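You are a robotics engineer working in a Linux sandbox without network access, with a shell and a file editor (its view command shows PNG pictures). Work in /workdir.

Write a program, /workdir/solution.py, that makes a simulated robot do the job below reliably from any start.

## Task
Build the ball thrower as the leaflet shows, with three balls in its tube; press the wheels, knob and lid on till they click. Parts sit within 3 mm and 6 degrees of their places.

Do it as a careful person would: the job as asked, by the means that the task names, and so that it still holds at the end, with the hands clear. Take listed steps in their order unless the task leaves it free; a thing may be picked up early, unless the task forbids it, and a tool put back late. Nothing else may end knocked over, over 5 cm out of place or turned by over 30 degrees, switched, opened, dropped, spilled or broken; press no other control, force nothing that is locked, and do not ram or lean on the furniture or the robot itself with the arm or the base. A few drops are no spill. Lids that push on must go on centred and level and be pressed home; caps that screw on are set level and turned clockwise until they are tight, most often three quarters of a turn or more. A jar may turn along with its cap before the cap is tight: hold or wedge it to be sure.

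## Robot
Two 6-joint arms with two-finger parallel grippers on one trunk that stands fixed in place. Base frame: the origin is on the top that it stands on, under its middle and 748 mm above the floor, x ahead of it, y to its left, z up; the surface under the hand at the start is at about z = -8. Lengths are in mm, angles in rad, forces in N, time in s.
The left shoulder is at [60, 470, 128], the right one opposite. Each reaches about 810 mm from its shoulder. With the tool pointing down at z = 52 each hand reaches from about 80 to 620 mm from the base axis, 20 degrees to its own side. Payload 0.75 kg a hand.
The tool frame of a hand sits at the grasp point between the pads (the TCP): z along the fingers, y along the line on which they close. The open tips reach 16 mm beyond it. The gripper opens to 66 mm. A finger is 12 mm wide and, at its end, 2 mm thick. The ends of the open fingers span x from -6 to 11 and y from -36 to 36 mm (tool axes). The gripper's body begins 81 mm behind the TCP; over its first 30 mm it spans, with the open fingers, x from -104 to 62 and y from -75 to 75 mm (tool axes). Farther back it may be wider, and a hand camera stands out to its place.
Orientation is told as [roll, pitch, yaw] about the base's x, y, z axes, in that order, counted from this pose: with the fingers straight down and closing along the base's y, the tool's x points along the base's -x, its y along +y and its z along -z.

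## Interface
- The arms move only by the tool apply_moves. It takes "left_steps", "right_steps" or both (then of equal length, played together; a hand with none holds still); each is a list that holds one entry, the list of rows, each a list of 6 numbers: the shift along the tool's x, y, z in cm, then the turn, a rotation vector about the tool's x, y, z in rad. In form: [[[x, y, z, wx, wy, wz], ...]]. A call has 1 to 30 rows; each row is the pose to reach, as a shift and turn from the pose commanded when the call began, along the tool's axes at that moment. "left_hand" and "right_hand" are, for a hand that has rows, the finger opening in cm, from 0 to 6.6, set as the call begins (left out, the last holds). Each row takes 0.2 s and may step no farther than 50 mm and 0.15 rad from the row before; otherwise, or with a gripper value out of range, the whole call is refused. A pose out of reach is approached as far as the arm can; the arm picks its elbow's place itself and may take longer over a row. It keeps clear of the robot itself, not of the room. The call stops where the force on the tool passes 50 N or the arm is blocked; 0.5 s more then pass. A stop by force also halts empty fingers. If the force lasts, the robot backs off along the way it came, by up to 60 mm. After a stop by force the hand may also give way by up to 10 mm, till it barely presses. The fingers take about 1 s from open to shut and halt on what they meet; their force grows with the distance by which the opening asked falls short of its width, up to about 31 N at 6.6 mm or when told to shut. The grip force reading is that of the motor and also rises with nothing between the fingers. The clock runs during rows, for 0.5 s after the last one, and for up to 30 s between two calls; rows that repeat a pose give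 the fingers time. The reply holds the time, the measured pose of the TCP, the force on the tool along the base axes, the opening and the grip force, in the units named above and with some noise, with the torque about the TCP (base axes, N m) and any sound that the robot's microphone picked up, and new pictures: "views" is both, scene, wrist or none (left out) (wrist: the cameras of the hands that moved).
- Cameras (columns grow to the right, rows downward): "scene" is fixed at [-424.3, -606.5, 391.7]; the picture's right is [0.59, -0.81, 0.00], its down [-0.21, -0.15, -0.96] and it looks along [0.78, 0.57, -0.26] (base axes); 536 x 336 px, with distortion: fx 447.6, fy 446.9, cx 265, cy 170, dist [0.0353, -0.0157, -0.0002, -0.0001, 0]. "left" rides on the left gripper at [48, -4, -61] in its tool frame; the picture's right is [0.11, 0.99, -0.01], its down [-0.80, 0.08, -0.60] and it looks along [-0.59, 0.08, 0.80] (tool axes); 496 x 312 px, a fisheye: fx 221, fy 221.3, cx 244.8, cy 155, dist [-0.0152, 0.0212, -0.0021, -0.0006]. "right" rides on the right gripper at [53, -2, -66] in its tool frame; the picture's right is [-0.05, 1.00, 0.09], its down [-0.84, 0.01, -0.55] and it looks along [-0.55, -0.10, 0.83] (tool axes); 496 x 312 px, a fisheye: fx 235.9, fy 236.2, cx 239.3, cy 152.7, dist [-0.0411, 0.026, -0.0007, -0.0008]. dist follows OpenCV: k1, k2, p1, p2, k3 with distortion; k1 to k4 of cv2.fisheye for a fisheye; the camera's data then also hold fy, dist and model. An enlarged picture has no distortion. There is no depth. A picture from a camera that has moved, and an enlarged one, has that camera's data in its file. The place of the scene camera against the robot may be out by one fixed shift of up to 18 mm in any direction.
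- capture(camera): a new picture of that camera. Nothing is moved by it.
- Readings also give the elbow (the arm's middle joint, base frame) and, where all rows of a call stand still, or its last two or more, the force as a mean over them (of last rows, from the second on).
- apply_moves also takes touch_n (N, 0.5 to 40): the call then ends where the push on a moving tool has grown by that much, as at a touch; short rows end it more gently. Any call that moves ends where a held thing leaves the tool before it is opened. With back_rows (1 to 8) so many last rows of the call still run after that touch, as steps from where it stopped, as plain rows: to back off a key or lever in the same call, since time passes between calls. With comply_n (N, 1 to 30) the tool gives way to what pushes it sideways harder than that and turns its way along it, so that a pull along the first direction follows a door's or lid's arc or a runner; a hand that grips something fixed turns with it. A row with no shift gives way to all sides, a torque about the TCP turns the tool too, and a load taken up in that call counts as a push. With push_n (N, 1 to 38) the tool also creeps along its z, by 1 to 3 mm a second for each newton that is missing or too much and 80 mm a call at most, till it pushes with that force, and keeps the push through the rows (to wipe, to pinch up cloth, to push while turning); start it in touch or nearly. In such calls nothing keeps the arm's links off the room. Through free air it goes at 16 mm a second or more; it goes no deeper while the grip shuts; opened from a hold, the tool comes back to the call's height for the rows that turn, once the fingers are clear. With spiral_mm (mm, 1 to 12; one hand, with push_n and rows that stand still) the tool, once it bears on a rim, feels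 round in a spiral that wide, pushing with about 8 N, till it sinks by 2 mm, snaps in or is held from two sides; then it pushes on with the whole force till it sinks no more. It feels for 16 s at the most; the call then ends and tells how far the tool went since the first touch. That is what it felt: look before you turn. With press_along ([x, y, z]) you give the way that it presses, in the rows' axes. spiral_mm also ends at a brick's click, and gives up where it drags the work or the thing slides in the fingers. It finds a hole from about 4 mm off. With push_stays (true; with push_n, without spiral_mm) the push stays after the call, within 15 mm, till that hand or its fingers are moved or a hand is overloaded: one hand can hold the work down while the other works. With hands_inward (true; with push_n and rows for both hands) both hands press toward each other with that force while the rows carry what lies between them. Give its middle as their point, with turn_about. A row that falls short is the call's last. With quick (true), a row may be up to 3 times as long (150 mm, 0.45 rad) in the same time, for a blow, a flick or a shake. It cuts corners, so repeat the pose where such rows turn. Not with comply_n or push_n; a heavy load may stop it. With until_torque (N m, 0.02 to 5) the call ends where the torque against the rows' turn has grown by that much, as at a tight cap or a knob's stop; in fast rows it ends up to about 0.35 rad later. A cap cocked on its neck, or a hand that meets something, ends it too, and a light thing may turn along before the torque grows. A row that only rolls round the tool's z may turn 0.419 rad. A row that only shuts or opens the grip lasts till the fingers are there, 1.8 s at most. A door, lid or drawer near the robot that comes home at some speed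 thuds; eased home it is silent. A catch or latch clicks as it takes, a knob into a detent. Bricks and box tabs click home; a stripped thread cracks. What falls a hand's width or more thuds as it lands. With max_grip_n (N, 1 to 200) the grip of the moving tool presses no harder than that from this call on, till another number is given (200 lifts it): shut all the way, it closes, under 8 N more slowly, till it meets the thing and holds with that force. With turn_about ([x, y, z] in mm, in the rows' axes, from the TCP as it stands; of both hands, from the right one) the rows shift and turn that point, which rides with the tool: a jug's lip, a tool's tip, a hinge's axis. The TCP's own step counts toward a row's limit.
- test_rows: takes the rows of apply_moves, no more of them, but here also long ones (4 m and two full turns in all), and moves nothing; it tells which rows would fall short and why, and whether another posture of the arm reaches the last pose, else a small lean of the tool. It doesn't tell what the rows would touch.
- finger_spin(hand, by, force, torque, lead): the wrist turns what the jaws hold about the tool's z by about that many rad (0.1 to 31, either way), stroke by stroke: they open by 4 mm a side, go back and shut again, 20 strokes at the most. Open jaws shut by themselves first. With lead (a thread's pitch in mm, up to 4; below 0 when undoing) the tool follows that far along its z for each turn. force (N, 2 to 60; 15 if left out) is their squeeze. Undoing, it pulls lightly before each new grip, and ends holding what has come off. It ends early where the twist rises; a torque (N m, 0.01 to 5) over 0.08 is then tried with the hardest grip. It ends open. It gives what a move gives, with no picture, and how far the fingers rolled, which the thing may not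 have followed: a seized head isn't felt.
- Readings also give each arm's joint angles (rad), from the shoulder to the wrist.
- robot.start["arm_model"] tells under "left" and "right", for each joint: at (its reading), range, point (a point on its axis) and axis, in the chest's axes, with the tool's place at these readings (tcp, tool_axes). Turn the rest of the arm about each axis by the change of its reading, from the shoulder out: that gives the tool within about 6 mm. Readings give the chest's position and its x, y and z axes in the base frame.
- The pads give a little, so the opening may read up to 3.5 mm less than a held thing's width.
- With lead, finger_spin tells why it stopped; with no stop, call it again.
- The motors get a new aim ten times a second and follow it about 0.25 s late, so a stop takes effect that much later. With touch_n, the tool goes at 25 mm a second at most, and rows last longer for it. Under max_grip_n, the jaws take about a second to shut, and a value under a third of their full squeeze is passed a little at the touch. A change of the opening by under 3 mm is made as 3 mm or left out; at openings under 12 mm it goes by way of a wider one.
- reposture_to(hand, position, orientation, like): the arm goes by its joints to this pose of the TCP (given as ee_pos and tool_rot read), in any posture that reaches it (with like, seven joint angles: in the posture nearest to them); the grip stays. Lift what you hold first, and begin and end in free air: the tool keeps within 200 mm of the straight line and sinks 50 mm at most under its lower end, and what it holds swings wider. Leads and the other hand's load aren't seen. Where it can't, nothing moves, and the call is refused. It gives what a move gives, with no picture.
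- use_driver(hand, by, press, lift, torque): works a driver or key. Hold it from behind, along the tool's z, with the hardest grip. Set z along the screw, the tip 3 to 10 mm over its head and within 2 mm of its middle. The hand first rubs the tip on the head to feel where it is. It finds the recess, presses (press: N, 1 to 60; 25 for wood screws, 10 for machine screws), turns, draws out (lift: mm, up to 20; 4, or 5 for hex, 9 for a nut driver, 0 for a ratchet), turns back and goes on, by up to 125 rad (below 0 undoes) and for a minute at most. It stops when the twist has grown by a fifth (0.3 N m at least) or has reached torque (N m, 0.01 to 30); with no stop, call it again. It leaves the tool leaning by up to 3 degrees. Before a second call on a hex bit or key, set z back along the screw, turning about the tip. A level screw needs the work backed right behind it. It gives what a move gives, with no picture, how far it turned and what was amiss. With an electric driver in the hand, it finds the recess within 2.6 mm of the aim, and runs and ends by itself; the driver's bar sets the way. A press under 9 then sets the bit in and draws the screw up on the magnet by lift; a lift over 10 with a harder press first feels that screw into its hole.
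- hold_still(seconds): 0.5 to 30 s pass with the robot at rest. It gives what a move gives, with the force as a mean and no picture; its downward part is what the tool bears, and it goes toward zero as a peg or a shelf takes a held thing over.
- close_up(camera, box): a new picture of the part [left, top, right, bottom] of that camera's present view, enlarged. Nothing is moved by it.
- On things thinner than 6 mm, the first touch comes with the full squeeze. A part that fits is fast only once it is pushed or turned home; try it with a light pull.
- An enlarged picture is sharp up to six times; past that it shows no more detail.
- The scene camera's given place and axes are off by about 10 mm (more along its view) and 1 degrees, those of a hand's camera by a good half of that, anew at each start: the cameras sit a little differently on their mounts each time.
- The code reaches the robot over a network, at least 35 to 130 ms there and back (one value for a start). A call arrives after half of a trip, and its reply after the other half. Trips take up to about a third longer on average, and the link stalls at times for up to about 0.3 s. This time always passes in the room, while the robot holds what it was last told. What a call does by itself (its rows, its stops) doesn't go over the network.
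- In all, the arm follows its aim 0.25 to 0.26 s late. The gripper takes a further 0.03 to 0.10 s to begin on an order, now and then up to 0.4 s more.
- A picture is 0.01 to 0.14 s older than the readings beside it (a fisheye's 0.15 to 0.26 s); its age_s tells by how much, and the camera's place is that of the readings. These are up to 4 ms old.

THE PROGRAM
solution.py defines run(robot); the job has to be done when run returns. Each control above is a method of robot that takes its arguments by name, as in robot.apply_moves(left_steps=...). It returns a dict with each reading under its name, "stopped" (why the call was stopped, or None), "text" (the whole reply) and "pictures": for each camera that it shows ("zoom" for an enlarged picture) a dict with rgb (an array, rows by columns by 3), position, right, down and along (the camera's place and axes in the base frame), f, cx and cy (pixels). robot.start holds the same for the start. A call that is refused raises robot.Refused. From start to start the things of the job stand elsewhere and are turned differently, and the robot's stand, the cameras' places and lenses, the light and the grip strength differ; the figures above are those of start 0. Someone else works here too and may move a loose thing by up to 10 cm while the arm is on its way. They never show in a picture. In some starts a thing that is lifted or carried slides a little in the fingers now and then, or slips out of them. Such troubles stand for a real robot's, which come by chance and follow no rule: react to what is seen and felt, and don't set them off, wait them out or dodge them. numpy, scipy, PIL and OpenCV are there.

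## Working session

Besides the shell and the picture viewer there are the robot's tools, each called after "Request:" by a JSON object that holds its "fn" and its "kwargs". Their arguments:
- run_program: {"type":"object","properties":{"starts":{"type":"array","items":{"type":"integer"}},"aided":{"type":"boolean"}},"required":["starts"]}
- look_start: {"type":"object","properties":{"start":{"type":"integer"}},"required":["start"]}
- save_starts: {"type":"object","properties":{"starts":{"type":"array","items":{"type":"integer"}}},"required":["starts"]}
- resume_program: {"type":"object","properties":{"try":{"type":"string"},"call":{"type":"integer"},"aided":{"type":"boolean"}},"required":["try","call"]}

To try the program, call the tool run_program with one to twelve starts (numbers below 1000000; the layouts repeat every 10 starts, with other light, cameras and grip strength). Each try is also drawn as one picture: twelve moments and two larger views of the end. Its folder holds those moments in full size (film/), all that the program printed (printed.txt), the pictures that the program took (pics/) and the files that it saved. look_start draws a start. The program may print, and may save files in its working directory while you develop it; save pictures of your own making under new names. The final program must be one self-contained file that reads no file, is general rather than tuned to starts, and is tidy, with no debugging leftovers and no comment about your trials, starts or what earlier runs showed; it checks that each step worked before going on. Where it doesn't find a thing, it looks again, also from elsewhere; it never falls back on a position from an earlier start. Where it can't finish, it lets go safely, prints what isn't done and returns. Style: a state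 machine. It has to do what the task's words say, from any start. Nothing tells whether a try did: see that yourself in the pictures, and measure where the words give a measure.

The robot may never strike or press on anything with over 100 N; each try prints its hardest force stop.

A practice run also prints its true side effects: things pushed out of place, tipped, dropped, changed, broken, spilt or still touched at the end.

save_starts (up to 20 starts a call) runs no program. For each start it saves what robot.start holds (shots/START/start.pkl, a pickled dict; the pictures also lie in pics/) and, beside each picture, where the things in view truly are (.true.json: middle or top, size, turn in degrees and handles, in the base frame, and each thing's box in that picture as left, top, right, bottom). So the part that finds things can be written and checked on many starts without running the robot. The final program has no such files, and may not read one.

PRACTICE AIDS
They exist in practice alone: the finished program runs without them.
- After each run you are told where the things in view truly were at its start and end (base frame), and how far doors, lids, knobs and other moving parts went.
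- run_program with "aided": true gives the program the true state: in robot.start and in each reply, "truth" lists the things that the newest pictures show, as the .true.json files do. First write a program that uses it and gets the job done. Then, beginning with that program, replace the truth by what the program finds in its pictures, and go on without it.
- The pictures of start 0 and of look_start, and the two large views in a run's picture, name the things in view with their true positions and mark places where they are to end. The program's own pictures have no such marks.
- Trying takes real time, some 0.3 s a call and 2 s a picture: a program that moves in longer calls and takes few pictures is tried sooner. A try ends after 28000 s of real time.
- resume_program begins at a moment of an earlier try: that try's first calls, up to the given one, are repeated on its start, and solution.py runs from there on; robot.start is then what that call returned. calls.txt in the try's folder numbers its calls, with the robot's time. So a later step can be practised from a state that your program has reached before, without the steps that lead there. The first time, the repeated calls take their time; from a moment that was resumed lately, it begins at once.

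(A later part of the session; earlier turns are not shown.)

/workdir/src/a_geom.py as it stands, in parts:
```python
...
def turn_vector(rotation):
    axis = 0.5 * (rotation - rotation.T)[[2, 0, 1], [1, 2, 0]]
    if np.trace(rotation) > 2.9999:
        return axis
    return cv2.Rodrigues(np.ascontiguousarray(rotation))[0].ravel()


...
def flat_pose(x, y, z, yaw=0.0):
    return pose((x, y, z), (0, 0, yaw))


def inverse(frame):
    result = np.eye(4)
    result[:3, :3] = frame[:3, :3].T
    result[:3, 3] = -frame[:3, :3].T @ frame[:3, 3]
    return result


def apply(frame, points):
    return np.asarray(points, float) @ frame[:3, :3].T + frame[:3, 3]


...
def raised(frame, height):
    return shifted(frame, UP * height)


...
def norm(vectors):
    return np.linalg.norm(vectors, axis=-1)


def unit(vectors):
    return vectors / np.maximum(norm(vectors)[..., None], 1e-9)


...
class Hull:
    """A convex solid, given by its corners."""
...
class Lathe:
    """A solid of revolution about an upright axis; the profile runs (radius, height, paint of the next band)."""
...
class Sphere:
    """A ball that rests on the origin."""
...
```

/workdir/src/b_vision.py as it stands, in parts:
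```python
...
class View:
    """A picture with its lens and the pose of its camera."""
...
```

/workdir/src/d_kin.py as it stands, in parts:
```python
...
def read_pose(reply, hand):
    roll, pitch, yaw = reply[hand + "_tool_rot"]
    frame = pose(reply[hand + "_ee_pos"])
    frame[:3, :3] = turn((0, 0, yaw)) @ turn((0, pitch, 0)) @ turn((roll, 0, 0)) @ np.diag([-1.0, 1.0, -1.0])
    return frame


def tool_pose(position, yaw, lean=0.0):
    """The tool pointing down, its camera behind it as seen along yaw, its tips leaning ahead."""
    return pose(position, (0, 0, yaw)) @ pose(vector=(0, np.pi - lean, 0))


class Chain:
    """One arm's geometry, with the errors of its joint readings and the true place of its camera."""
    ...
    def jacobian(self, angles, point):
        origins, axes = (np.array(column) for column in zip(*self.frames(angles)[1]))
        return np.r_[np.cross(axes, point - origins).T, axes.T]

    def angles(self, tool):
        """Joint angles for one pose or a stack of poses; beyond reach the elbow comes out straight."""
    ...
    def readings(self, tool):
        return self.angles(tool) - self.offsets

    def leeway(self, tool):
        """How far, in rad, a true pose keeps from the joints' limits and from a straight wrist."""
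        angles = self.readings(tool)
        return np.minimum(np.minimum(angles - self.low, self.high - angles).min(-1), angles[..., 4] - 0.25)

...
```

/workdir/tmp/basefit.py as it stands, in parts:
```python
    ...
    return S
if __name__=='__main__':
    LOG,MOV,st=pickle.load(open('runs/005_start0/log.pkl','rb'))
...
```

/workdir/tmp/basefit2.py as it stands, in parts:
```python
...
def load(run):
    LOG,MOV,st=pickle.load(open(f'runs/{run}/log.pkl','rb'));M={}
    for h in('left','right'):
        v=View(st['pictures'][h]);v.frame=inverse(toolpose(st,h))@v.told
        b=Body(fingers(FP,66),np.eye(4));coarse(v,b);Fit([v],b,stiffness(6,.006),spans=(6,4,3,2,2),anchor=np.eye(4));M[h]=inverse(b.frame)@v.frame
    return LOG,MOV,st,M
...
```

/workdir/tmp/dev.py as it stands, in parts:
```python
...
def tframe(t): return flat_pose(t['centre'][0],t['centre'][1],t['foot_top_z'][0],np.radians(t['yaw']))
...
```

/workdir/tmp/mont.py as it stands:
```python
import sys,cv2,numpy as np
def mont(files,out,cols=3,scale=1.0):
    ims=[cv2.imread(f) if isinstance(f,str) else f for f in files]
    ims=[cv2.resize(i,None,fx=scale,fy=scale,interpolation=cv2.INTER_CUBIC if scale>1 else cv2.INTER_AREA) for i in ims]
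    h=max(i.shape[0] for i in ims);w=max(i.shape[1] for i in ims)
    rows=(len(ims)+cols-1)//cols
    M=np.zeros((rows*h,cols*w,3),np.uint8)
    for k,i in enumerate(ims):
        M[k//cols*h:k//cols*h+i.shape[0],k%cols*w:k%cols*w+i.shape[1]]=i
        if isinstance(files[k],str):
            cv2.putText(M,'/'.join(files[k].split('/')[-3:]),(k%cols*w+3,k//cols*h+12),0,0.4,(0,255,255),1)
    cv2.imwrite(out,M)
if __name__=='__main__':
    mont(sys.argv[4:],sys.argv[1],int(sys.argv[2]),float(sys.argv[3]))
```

View /workdir/tmp/m.png

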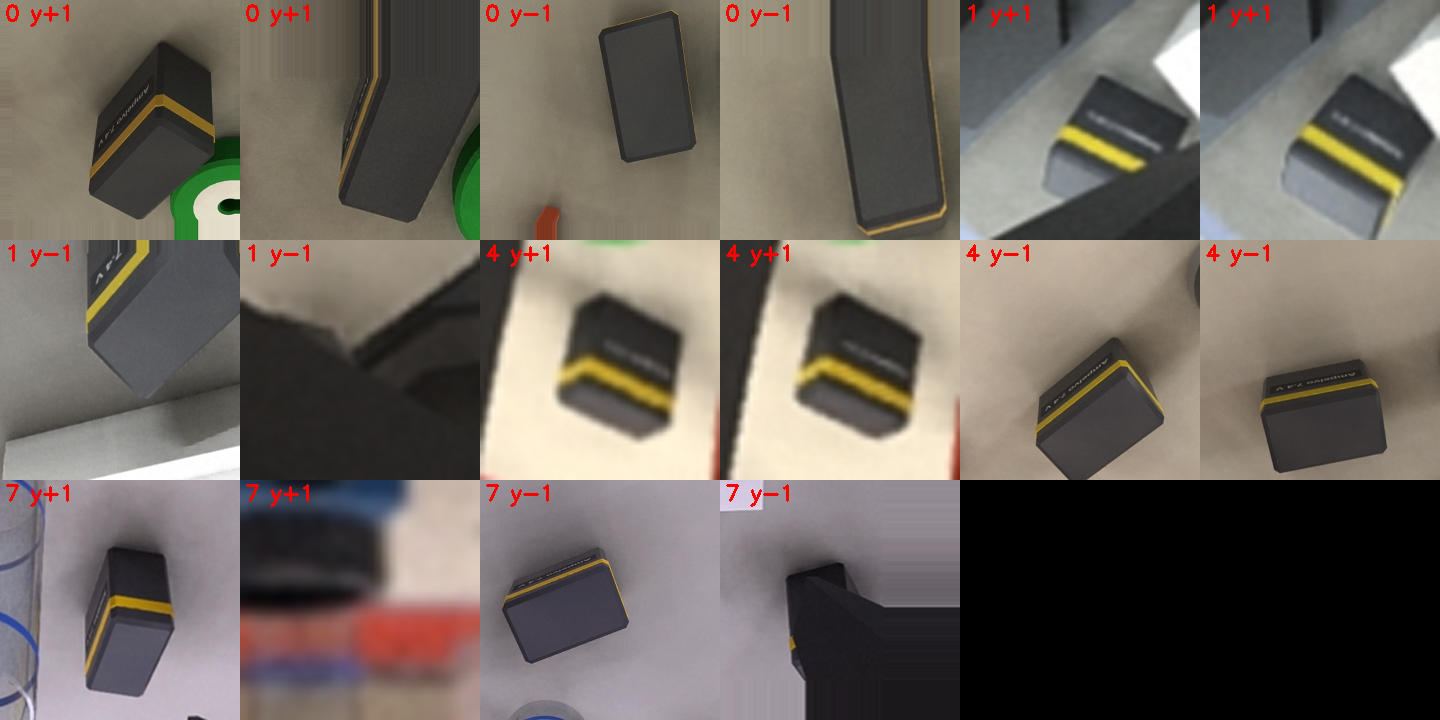

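```bash
cd /workdir
cat > tmp/stiff.py <<'EOF'
from dev import *
for run in['005_start0','006_start1','006_start4','006_start7']:
    LOG,MOV,st=pickle.load(open(f'runs/{run}/log.pkl','rb'))
    for h in('left','right'):
        c=Chain(st,h);D=[];T=[];G=[]
        for hh,p,R,r in MOV:
            if hh!=h: continue
            C=np.eye(4);C[:3,:3]=R;C[:3,3]=p
            F=read_pose(r,h);q=c.angles(F);J=c.jacobian(q,F[:3,3]);J[:3]/=1000
            D.append(c.angles(C)-q);T.append(-J.T@np.r_[r[h+'_force'],r[h+'_ft_torque']]);G.append([1,np.sin(q[1]),np.sin(q[1]+q[2]),F[:2,2]@[np.cos(q[0]),np.sin(q[0])]])
        D,T,G=map(np.array,(D,T,G));D=D[-38:-2];T=T[-38:-2];G=G[-38:-2]
        out=[]
        for j in range(6):
            A=np.c_[D[:,j],G[:,:1]];x=np.linalg.lstsq(A,T[:,j],rcond=None)[0];out.append(f'{x[0]:.0f}(res {np.std(T[:,j]-A@x):.2f} sd {T[:,j].std():.2f} m {T[:,j].mean():.2f})')
        print(run,h,*out)
print(MOV[-5][3]['text'])
EOF
python3 tmp/stiff.py
```

```text
005_start0 left 2(res 0.26 sd 0.26 m 0.04) -1(res 0.32 sd 0.32 m -0.09) 5(res 0.82 sd 0.86 m -0.06) -1(res 0.12 sd 0.12 m -0.01) -9(res 0.52 sd 0.54 m 0.00) -0(res 0.02 sd 0.02 m -0.00)
005_start0 right 41(res 0.25 sd 0.26 m -0.05) -13(res 0.38 sd 0.41 m -0.25) 60(res 0.80 sd 0.97 m -0.37) 7(res 0.12 sd 0.12 m -0.02) -28(res 0.75 sd 0.76 m -0.24) 1(res 0.02 sd 0.02 m 0.00)
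006_start1 left 7(res 0.14 sd 0.14 m 0.01) -6(res 0.26 sd 0.26 m -0.06) 97(res 0.42 sd 0.79 m -0.21) 6(res 0.07 sd 0.07 m 0.03) -86(res 0.39 sd 0.47 m -0.12) 2(res 0.02 sd 0.02 m 0.01)
006_start1 right 8(res 0.25 sd 0.26 m -0.03) -8(res 0.48 sd 0.49 m -0.16) 96(res 0.67 sd 0.94 m 0.04) -24(res 0.10 sd 0.10 m -0.03) -46(res 0.56 sd 0.60 m 0.13) 1(res 0.02 sd 0.02 m 0.00)
006_start4 left 26(res 0.16 sd 0.16 m 0.08) -5(res 0.29 sd 0.30 m -0.03) 111(res 0.43 sd 0.83 m -0.09) -36(res 0.09 sd 0.09 m 0.06) -87(res 0.37 sd 0.45 m -0.05) 4(res 0.02 sd 0.02 m -0.00)
006_start4 right -4(res 0.25 sd 0.25 m -0.06) -2(res 0.47 sd 0.47 m -0.09) 92(res 0.69 sd 0.98 m 0.10) -6(res 0.10 sd 0.10 m -0.05) -124(res 0.52 sd 0.70 m 0.15) 3(res 0.02 sd 0.02 m -0.00)
006_start7 left 6(res 0.18 sd 0.18 m -0.01) -10(res 0.21 sd 0.22 m -0.06) 93(res 0.29 sd 0.78 m -0.10) -6(res 0.11 sd 0.11 m -0.03) -93(res 0.35 sd 0.44 m -0.04) 0(res 0.02 sd 0.02 m -0.01)
006_start7 right 21(res 0.24 sd 0.25 m 0.00) -7(res 0.42 sd 0.43 m -0.15) 99(res 0.46 sd 0.93 m 0.03) 7(res 0.10 sd 0.10 m 0.02) -119(res 0.44 sd 0.66 m 0.11) 1(res 0.02 sd 0.02 m -0.00)
t: 263.5
left_ee_pos: [329.9, 449.1, 247.5]
left_tool_rot: [-0.007, 0.012, 0.005]
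left_force: [-0.2, 0.6, -1.8]
left_ft_torque: [0.02, -0.08, -0.02]
left_grip_width: 65.7
left_grasp_force: 0.0
left_joint angles: [0.072, -0.283, 0.0, 1.806, 0.007, 1.632, 0.077]
left_elbow: [32.9, 471.8, 432.8]
right_ee_pos: [270.3, -18.6, 172.4]
right_tool_rot: [-0.009, 0.011, 0.798]
right_force: [2.2, 5.0, 1.0]
right_ft_torque: [-0.12, 0.02, 0.0]
right_grip_width: 65.7
right_grasp_force: 0.0
right_joint angles: [1.136, 0.52, 0.0, 1.005, -0.005, 1.628, 0.339]
right_elbow: [144.0, -288.0, 359.0]
right joints allow a turn about the tool's z of: [2.618, -3.316]
chest position: [0.1, 0.2, 127.9]
chest axes: [[1.0, 0.0, 0.0], [0.0, 1.0, 0.0], [0.0, 0.0, 1.0]]
```

```bash
cd /workdir && ls shots/0 shots/0/pics && cat > tmp/layouts.py <<'EOF'
from dev import *
def truth(n):
    T={}
    for f in sorted(glob.glob(f'shots/{n}/pics/*.true.json')):
        d=json.load(open(f)); d=d if isinstance(d,list) else d.get('things',d)
        for t in d:
            if 'centre' in t: T[(t['name'],tuple(t['centre']))]=t
    return list(T.values())
if __name__=='__main__':
    ims=[]
    for n in range(20):
        im=np.full((400,600,3),255,np.uint8);P=lambda p:(int(300-p[1]*.45),int(370-p[0]*.45))
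        for t in truth(n):
            F=tframe(t);s=np.array(t['size'])/2;c=apply(F,[(a*s[0],b*s[1],0) for a,b in((1,1),(1,-1),(-1,-1),(-1,1))])
            cv2.polylines(im,[np.array([P(x) for x in c])],True,(0,0,0),1);cv2.putText(im,t['name'].split()[-1][:4],P(F[:3,3]),0,.4,(0,0,255),1)
        for y in(470,-470,0): cv2.circle(im,P((60*(y!=0),y)),12,(255,0,0),1)
        cv2.putText(im,str(n),(10,30),0,1,(0,0,0),2);ims.append(im)
    mont(ims[:10]+[ims[10],ims[14]],'tmp/m.png',3)
EOF
python3 tmp/layouts.py
```

```text
shots/0:
pics
start.pkl

shots/0/pics:
000_left.json
000_left.png
000_left.true.json
000_right.json
000_right.png
000_right.true.json
000_scene.json
000_scene.png
000_scene.true.json
```

View /workdir/tmp/m.png

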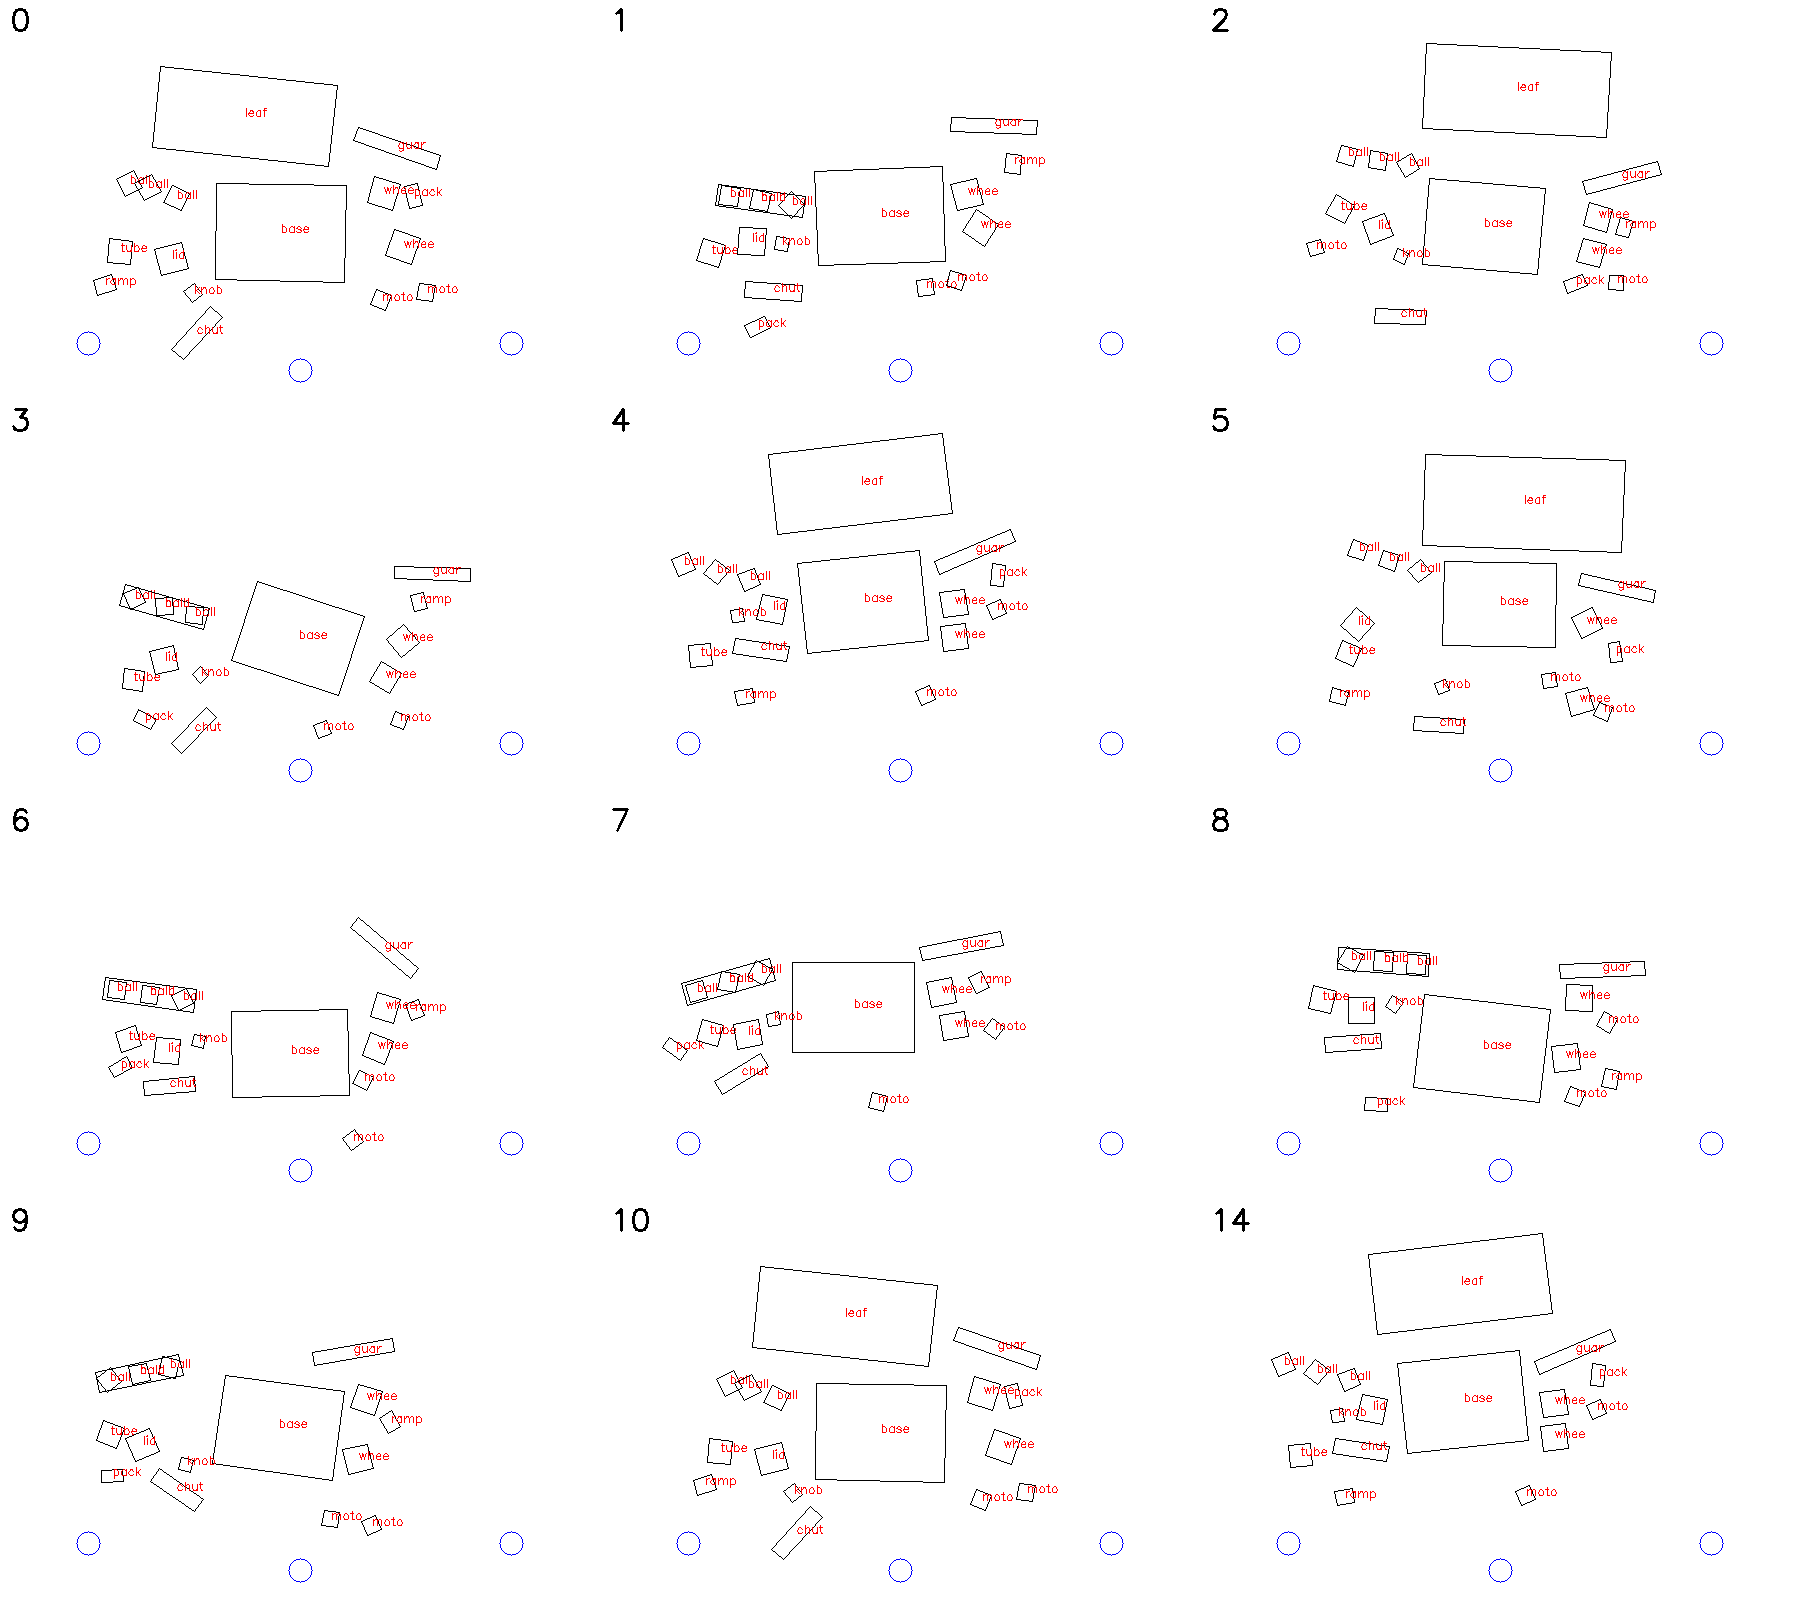

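```bash
cd /workdir && python3 tmp/mont.py tmp/m.png 3 1.1 $(for n in 1 11 3 13 6 16 7 8 9 19 5 4; do echo shots/$n/pics/000_scene.png; done)
```

```text
(no output)
```

View /workdir/tmp/m.png

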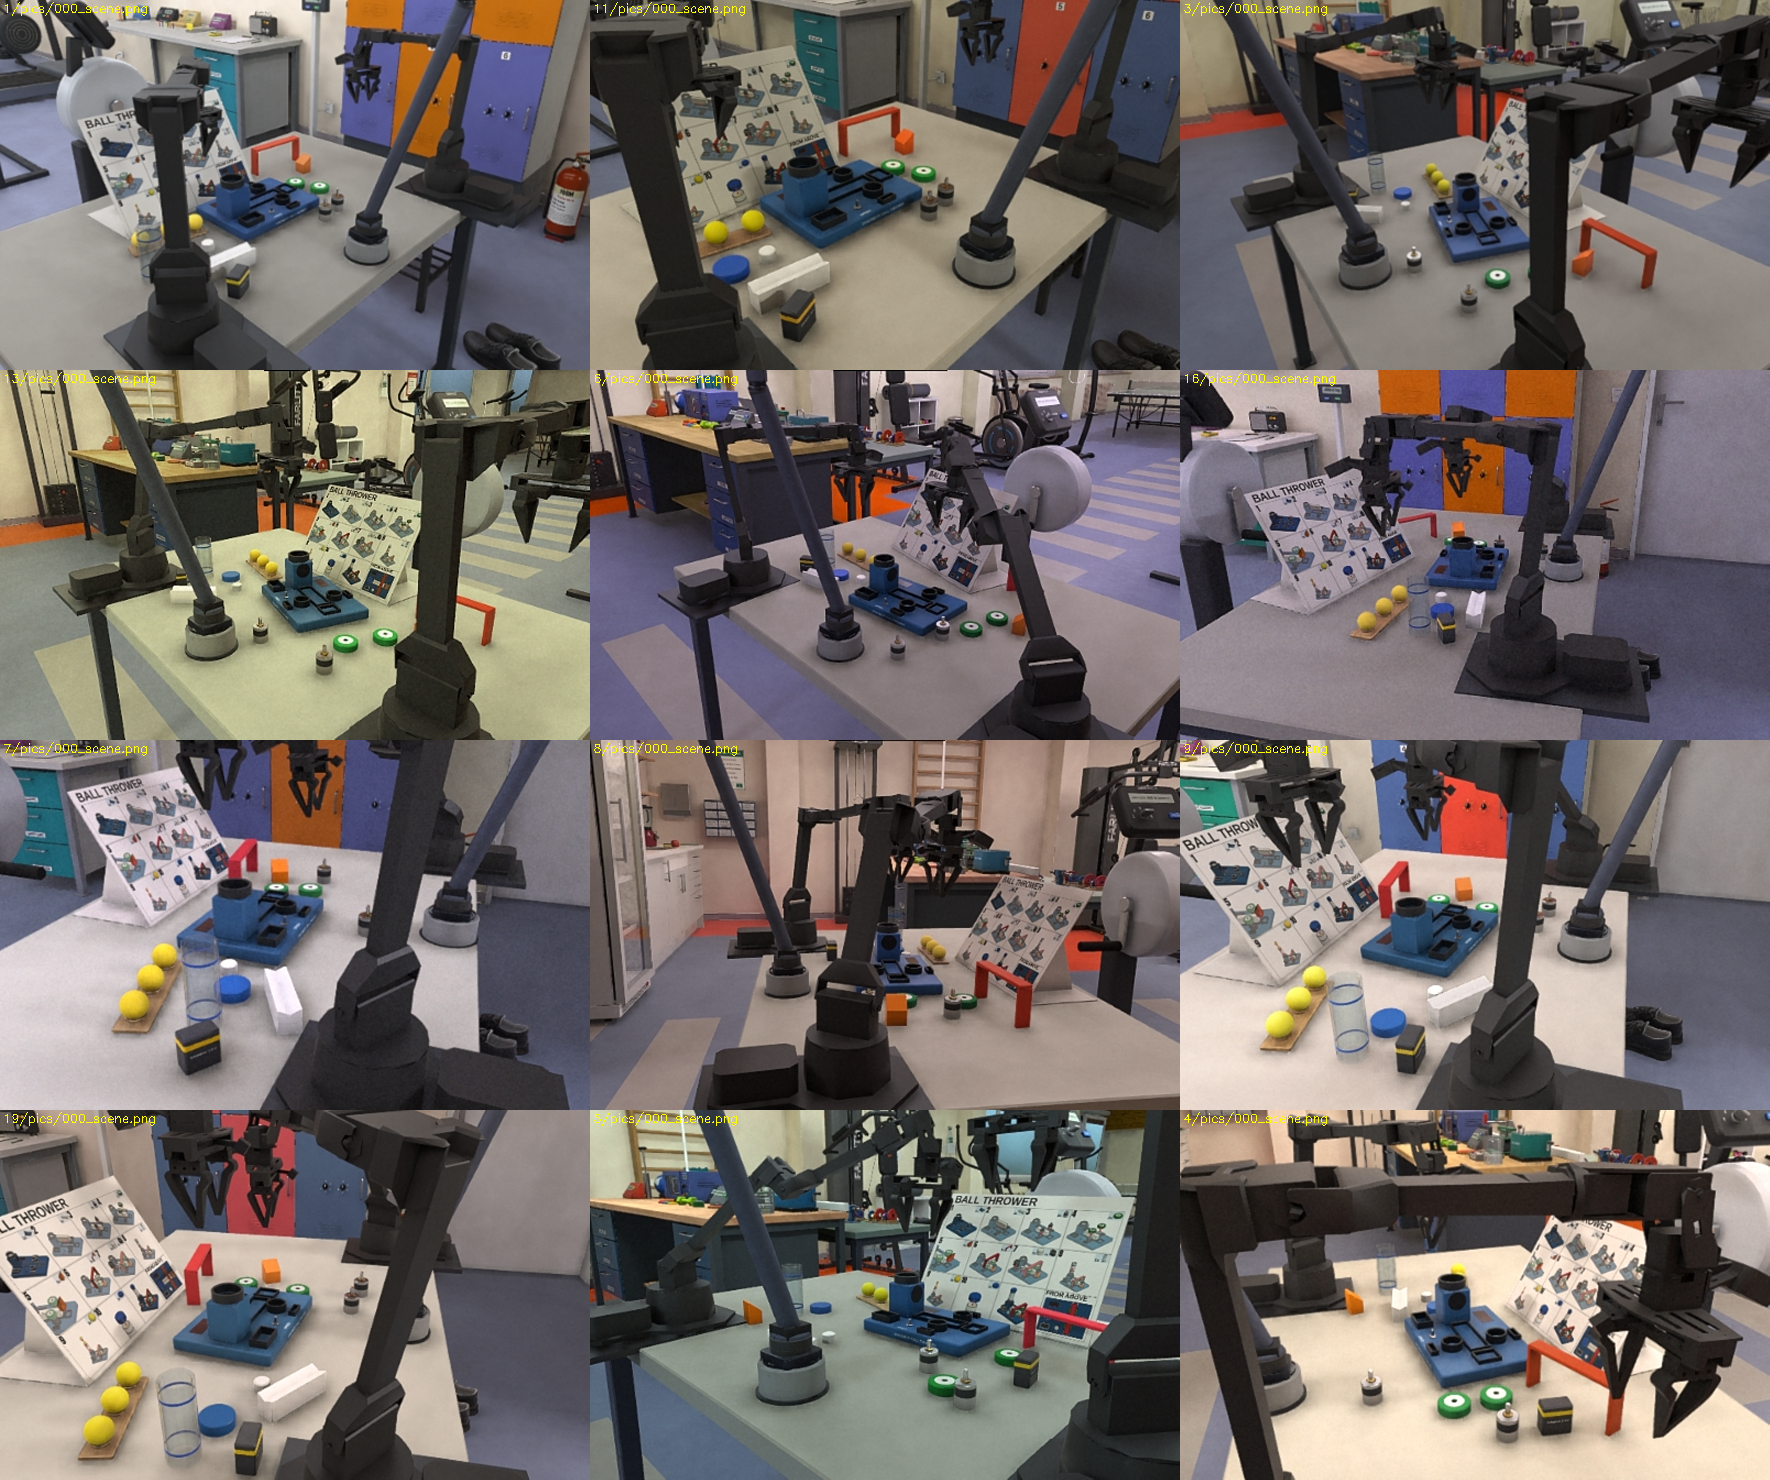

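```bash
cd /workdir && cat >> src/c_kit.py <<'EOF'
def hand_points(opening):
    """Points over the outside of the hand, in the tool's frame."""
    fingers = [(x, side * (opening / 2 + y), z) for side in (-1, 1)
               for z, xs, ys in ((16, (-4, 7), (0, 3)), (2, (-8, 10), (1, 8)), (-14, (-13, 0, 13), (15,)),
                                 (-30, (-19, 0, 17), (21,)), (-50, (-28, 0, 24), (5, 24)))
               for x in xs for y in ys]
    blocks = (((-22, 22), range(-75, 76, 25), (-72,)), ((42, 64), (-18, 18), (-60,)), ((-110, -85, -60), (-25, 0, 25), (-90,)),
              ((-110, -35, 62), (-35, 35), (-130,)), ((-35, 35), (-75, 75), (-105,)), ((-40, 40), (-40, 40), (-170, -220)))
    return np.array(fingers + [point for block in blocks for point in itertools.product(*block)], float)


def disc(radius, height, bevel, paint):
    return Lathe([(radius, 0, paint), (radius, height - bevel, paint), (radius - bevel, height, paint), (0, height)])


class Kind:
    """A kind of part. Each grip is a point to pinch and the yaws of the hand that suit it."""

    def __init__(self, name, size, symmetry, solids, grips, paint, mark, creases=False):
        self.name, self.size, self.solids, self.grips = name, np.array(size, float), solids, grips
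        self.paint, self.mark, self.creases = paint, mark, creases
        self.round = symmetry == ROUND
        self.turns = np.array([flat_pose(0, 0, 0, 2 * np.pi * n / symmetry) for n in range(symmetry)])
        self.bulk = [disc(size[0] / 2, size[2], 1, paint) if self.round else box(0, 0, *size[:2], 0, size[2], paint)]


ROUND = 24
ALONG, ACROSS = (0.0,), (np.pi / 2,)
CHUTE = Kind("chute", (120, 34, 38.5), 2,
             [Hull([(x, y, z) for x in (-60, 60) for y, z in ((0, 0), (side, 0), (side, 38.5), (0, 31.2))], "white")
              for side in (-17, 17)],
             [((x, 0, 22), ALONG) for x in (0, -20, 20)], "white", 34, creases=True)
MOTOR = Kind("motor", (35, 35, 60), ROUND,
             [Lathe([(17.3, 0, "steel"), (17.3, 20.3, "black"), (17.3, 34.8, "steel"), (17.3, 38.2, "steel"),
                     (15.8, 39.7, "steel"), (7.9, 39.7, "brass"), (7.9, 42.8, "brass"), (3.9, 42.8, "steel"),
                     (3.9, 60, "steel"), (0, 60)])],
             [((0, 0, 29), ALONG)], "black", 28, creases=True)
WHEEL = Kind("wheel", (56, 56, 18), ROUND,
             [Lathe([(26.1, 0, "green"), (28, 1.9, "green"), (28, 16.1, "green"), (26.1, 18, "green"),
                     (17, 18.2, "white"), (5.4, 18.2, "black"), (0, 18.2)])],
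             [((0, 0, 10.5), ALONG)], "green", 14)
RAMP = Kind("ramp", (32, 39.5, 54), 1,
            [Hull([(x, y, z) for y in (-19.7, 19.7) for x, z in ((-16, 0), (16, 0), (16, 54.2), (12.2, 54), (-16, 30.8))],
                  "orange")],
            [((2, 0, 25), (0, np.pi)), ((0, 0, 20), (np.pi / 2, -np.pi / 2))], "orange", 25, creases=True)
GUARD = Kind("guard", (30, 182, 87), 2,
             [box(0, 0, 30, 182, 80, 87, "red", 1.2)] + [box(0, y, 30, 8, 0, 81, "red", 1.2) for y in (-87, 87)],
             [((0, y, 78), ACROSS) for y in (0, -25, 25)], "red", 84)
KNOB = Kind("knob", (28, 28, 20), ROUND, [disc(14, 20, 1.8, "white")], [((0, 0, 11), ALONG)], "white", 19)
BATTERY = Kind("battery", (48, 28, 52), 2,
               [box(0, 0, 48, 28, 0, 52, "black", 2),
                Hull([(sx * x, sy * y, z) for sx in (-1, 1) for sy in (-1, 1) for x, y in ((24.2, 12.2), (22.2, 14.2))
                      for z in (36.5, 43.5)], "yellow")],
               [((0, 0, 34), ALONG + ACROSS)], "black", 48)
TUBE = Kind("tube", (49, 49, 130), ROUND,
            [Lathe([(24.4, 21.5, "blue"), (24.4, 26, "glass"), (24.4, 104, "blue"), (24.4, 108.5)])],
            [((0, 0, 112), ALONG)], "blue", 106)
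BALL = Kind("ball", (40, 40, 40), ROUND, [Sphere(20, "yellow")], [((0, 0, 20), ALONG)], "yellow", 28)
LID = Kind("lid", (57, 57, 18.3), ROUND, [disc(28.5, 18.3, 1.6, "blue")], [((0, 0, 10.5), ALONG)], "blue", 14)


EOF
cat > src/e_arm.py <<'EOF'
# ---------------------------------------------------------------- moving a soft arm

SLACK = np.array([4.5, 11.0, 8.5, 2.5, 4.5, 3.5]) / 1000
SPRING = np.array([43.0, 265.0, 227.0, 10.0, 37.0, 10.0]) * 1000
WIDE = 66.0


class Trouble(Exception):
    """A step did not work."""


class Arm:
    """Drives one arm by true poses. A joint rests short of its aim by its slack, plus a bias that is learnt on the way."""

    def __init__(self, robot, hand):
        self.robot, self.hand, self.chain = robot, hand, Chain(robot.start, hand)
        self.side = np.sign(self.chain.shoulder[1])
        self.note(robot.start)
        self.bias, self.way = np.array([0, -0.01, 0, 0, 0, 0]), np.zeros(6)
        self.aim = self.read + self.bias

    def note(self, reply):
        self.reply = reply
        self.read = self.chain.angles(read_pose(reply, self.hand))
        self.opening = reply[self.hand + "_grip_width"]

    @property
    def angles(self):
        return self.read + self.chain.offsets

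    @property
    def tool(self):
        return self.chain.tool(self.angles)

    def play(self, aims, **options):
        for first in range(0, len(aims), 20):
            batch, origin = aims[first:first + 20], inverse(self.chain.tool(self.aim))
            steps = [origin @ self.chain.tool(aim) for aim in batch]
            rows = [np.r_[step[:3, 3] / 10, turn_vector(step[:3, :3])].tolist() for step in steps]
            self.note(self.robot.apply_moves(**{self.hand + "_steps": [rows]}, **options))
            self.aim = batch[-1]
            if self.reply["stopped"]:
                self.aim, self.way = self.read + self.bias, np.zeros(6)
                raise Trouble(f"the {self.hand} arm was stopped: {self.reply['stopped']}")

    def line(self, start, goal, stride):
        """Poses on a straight line, turning the way that the joints allow."""
        first, last = self.chain.angles(start), self.chain.angles(goal)
        swept = sum(norm(gap(*(self.chain.tool(first + (last - first) * (n + end) / 4) for end in (0, 1)))[3:]) for n in range(4))
        count = int(max(norm(gap(goal, start)[:3]) / stride, swept / 0.09)) + 1
        frames = []
        for share in np.arange(1, count + 1) / count:
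            frames.append(self.chain.tool(first + (last - first) * share))
            frames[-1][:3, 3] = start[:3, 3] + (goal[:3, 3] - start[:3, 3]) * share
        return frames

    def follow(self, targets, free=True, **options):
        aims, last = [], self.read
        for target in targets:
            self.way = np.where(np.abs(target - last) > 0.0004, np.sign(target - last), self.way)
            aims.append(target + self.bias + self.way * SLACK)
            last = target
        self.play(aims + aims[-1:], **options)
        if free:
            self.bias = self.aim - self.read - self.way * SLACK

    def move(self, *goals, stride=30.0, **options):
        frames = [self.tool]
        for goal in goals:
            frames += self.line(frames[-1], goal, stride)
        self.follow(self.chain.readings(np.array(frames[1:])), **options)

    def grip(self, opening, rows=5, **options):
        self.play([self.aim] * rows, **{self.hand + "_hand": min(opening, WIDE) / 10}, **options)

    def look(self):
        return View(self.robot.capture(camera=self.hand)["pictures"][self.hand], self.tool @ self.chain.mount)


EOF
cat > build.sh <<'EOF'
#!/bin/sh
# usage: build.sh [tail files]   -> solution.py
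cd /workdir && cat src/[a-y]_*.py "$@" > solution.py && python3 -c "import ast;ast.parse(open('solution.py').read())" && wc -l solution.py
EOF
chmod +x build.sh
cat > tmp/tail_survey.py <<'EOF'
import pickle
np.set_printoptions(precision=2,suppress=True,linewidth=200)
SURVEY=[(300,470,-1.57),(170,370,-.8),(420,370,-1.9),(290,300,-1.3),(130,230,-.35),(380,210,-2.1),(170,90,-.5)]
def run(robot):
    arms=[Arm(robot,h) for h in('left','right')];S=[];M=[]
    B=np.array([t for t in robot.start['truth'] if 'base' in t['name']][0]['centre'])
    def shot(a):
        r=robot.capture(camera=a.hand);S.append(dict(hand=a.hand,pic=r['pictures'][a.hand],read=a.read,opening=a.opening,truth=r.get('truth')))
    for a in arms:
        a.move(tool_pose((300,a.side*470,250),-a.side*1.57),**{a.hand+'_hand':6.6})
    for a in arms:
        for x,y,yaw in SURVEY:
            a.move(tool_pose((x,a.side*y,250),a.side*yaw));shot(a)
        for dx,dy,yaw,lean in((-90,40,0.1,0),(-10,130,-1.5,0.15),(-60,70,-.8,-.1)):
            T=tool_pose((B[0]+dx,B[1]+a.side*dy,185),a.side*yaw,lean)
            while a.chain.leeway(T)<.15: T[:2,3]+=unit(a.chain.shoulder[:2]-T[:2,3])*5
            a.move(T);shot(a)
        a.move(raised(a.tool,10),tool_pose((300,a.side*470,250),-a.side*1.57))
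    rng=np.random.default_rng(0)
    for a in arms:
        for k in range(2):
            T=tool_pose((rng.uniform(300,400),a.side*rng.uniform(120,200),195),-a.side*rng.uniform(0,1.5))
            for dz in (12,7,3,0,0,0,0):
                G=raised(T,dz);a.move(G);M.append((a.hand,dz,gap(G,a.tool),a.chain.readings(G)-a.read,a.aim,a.read,a.way,a.bias))
        a.move(tool_pose((300,a.side*470,250),-a.side*1.57))
    pickle.dump((S,M,robot.start),open('log.pkl','wb'))
EOF
./build.sh tmp/tail_survey.py
```

```text
746 solution.py
```

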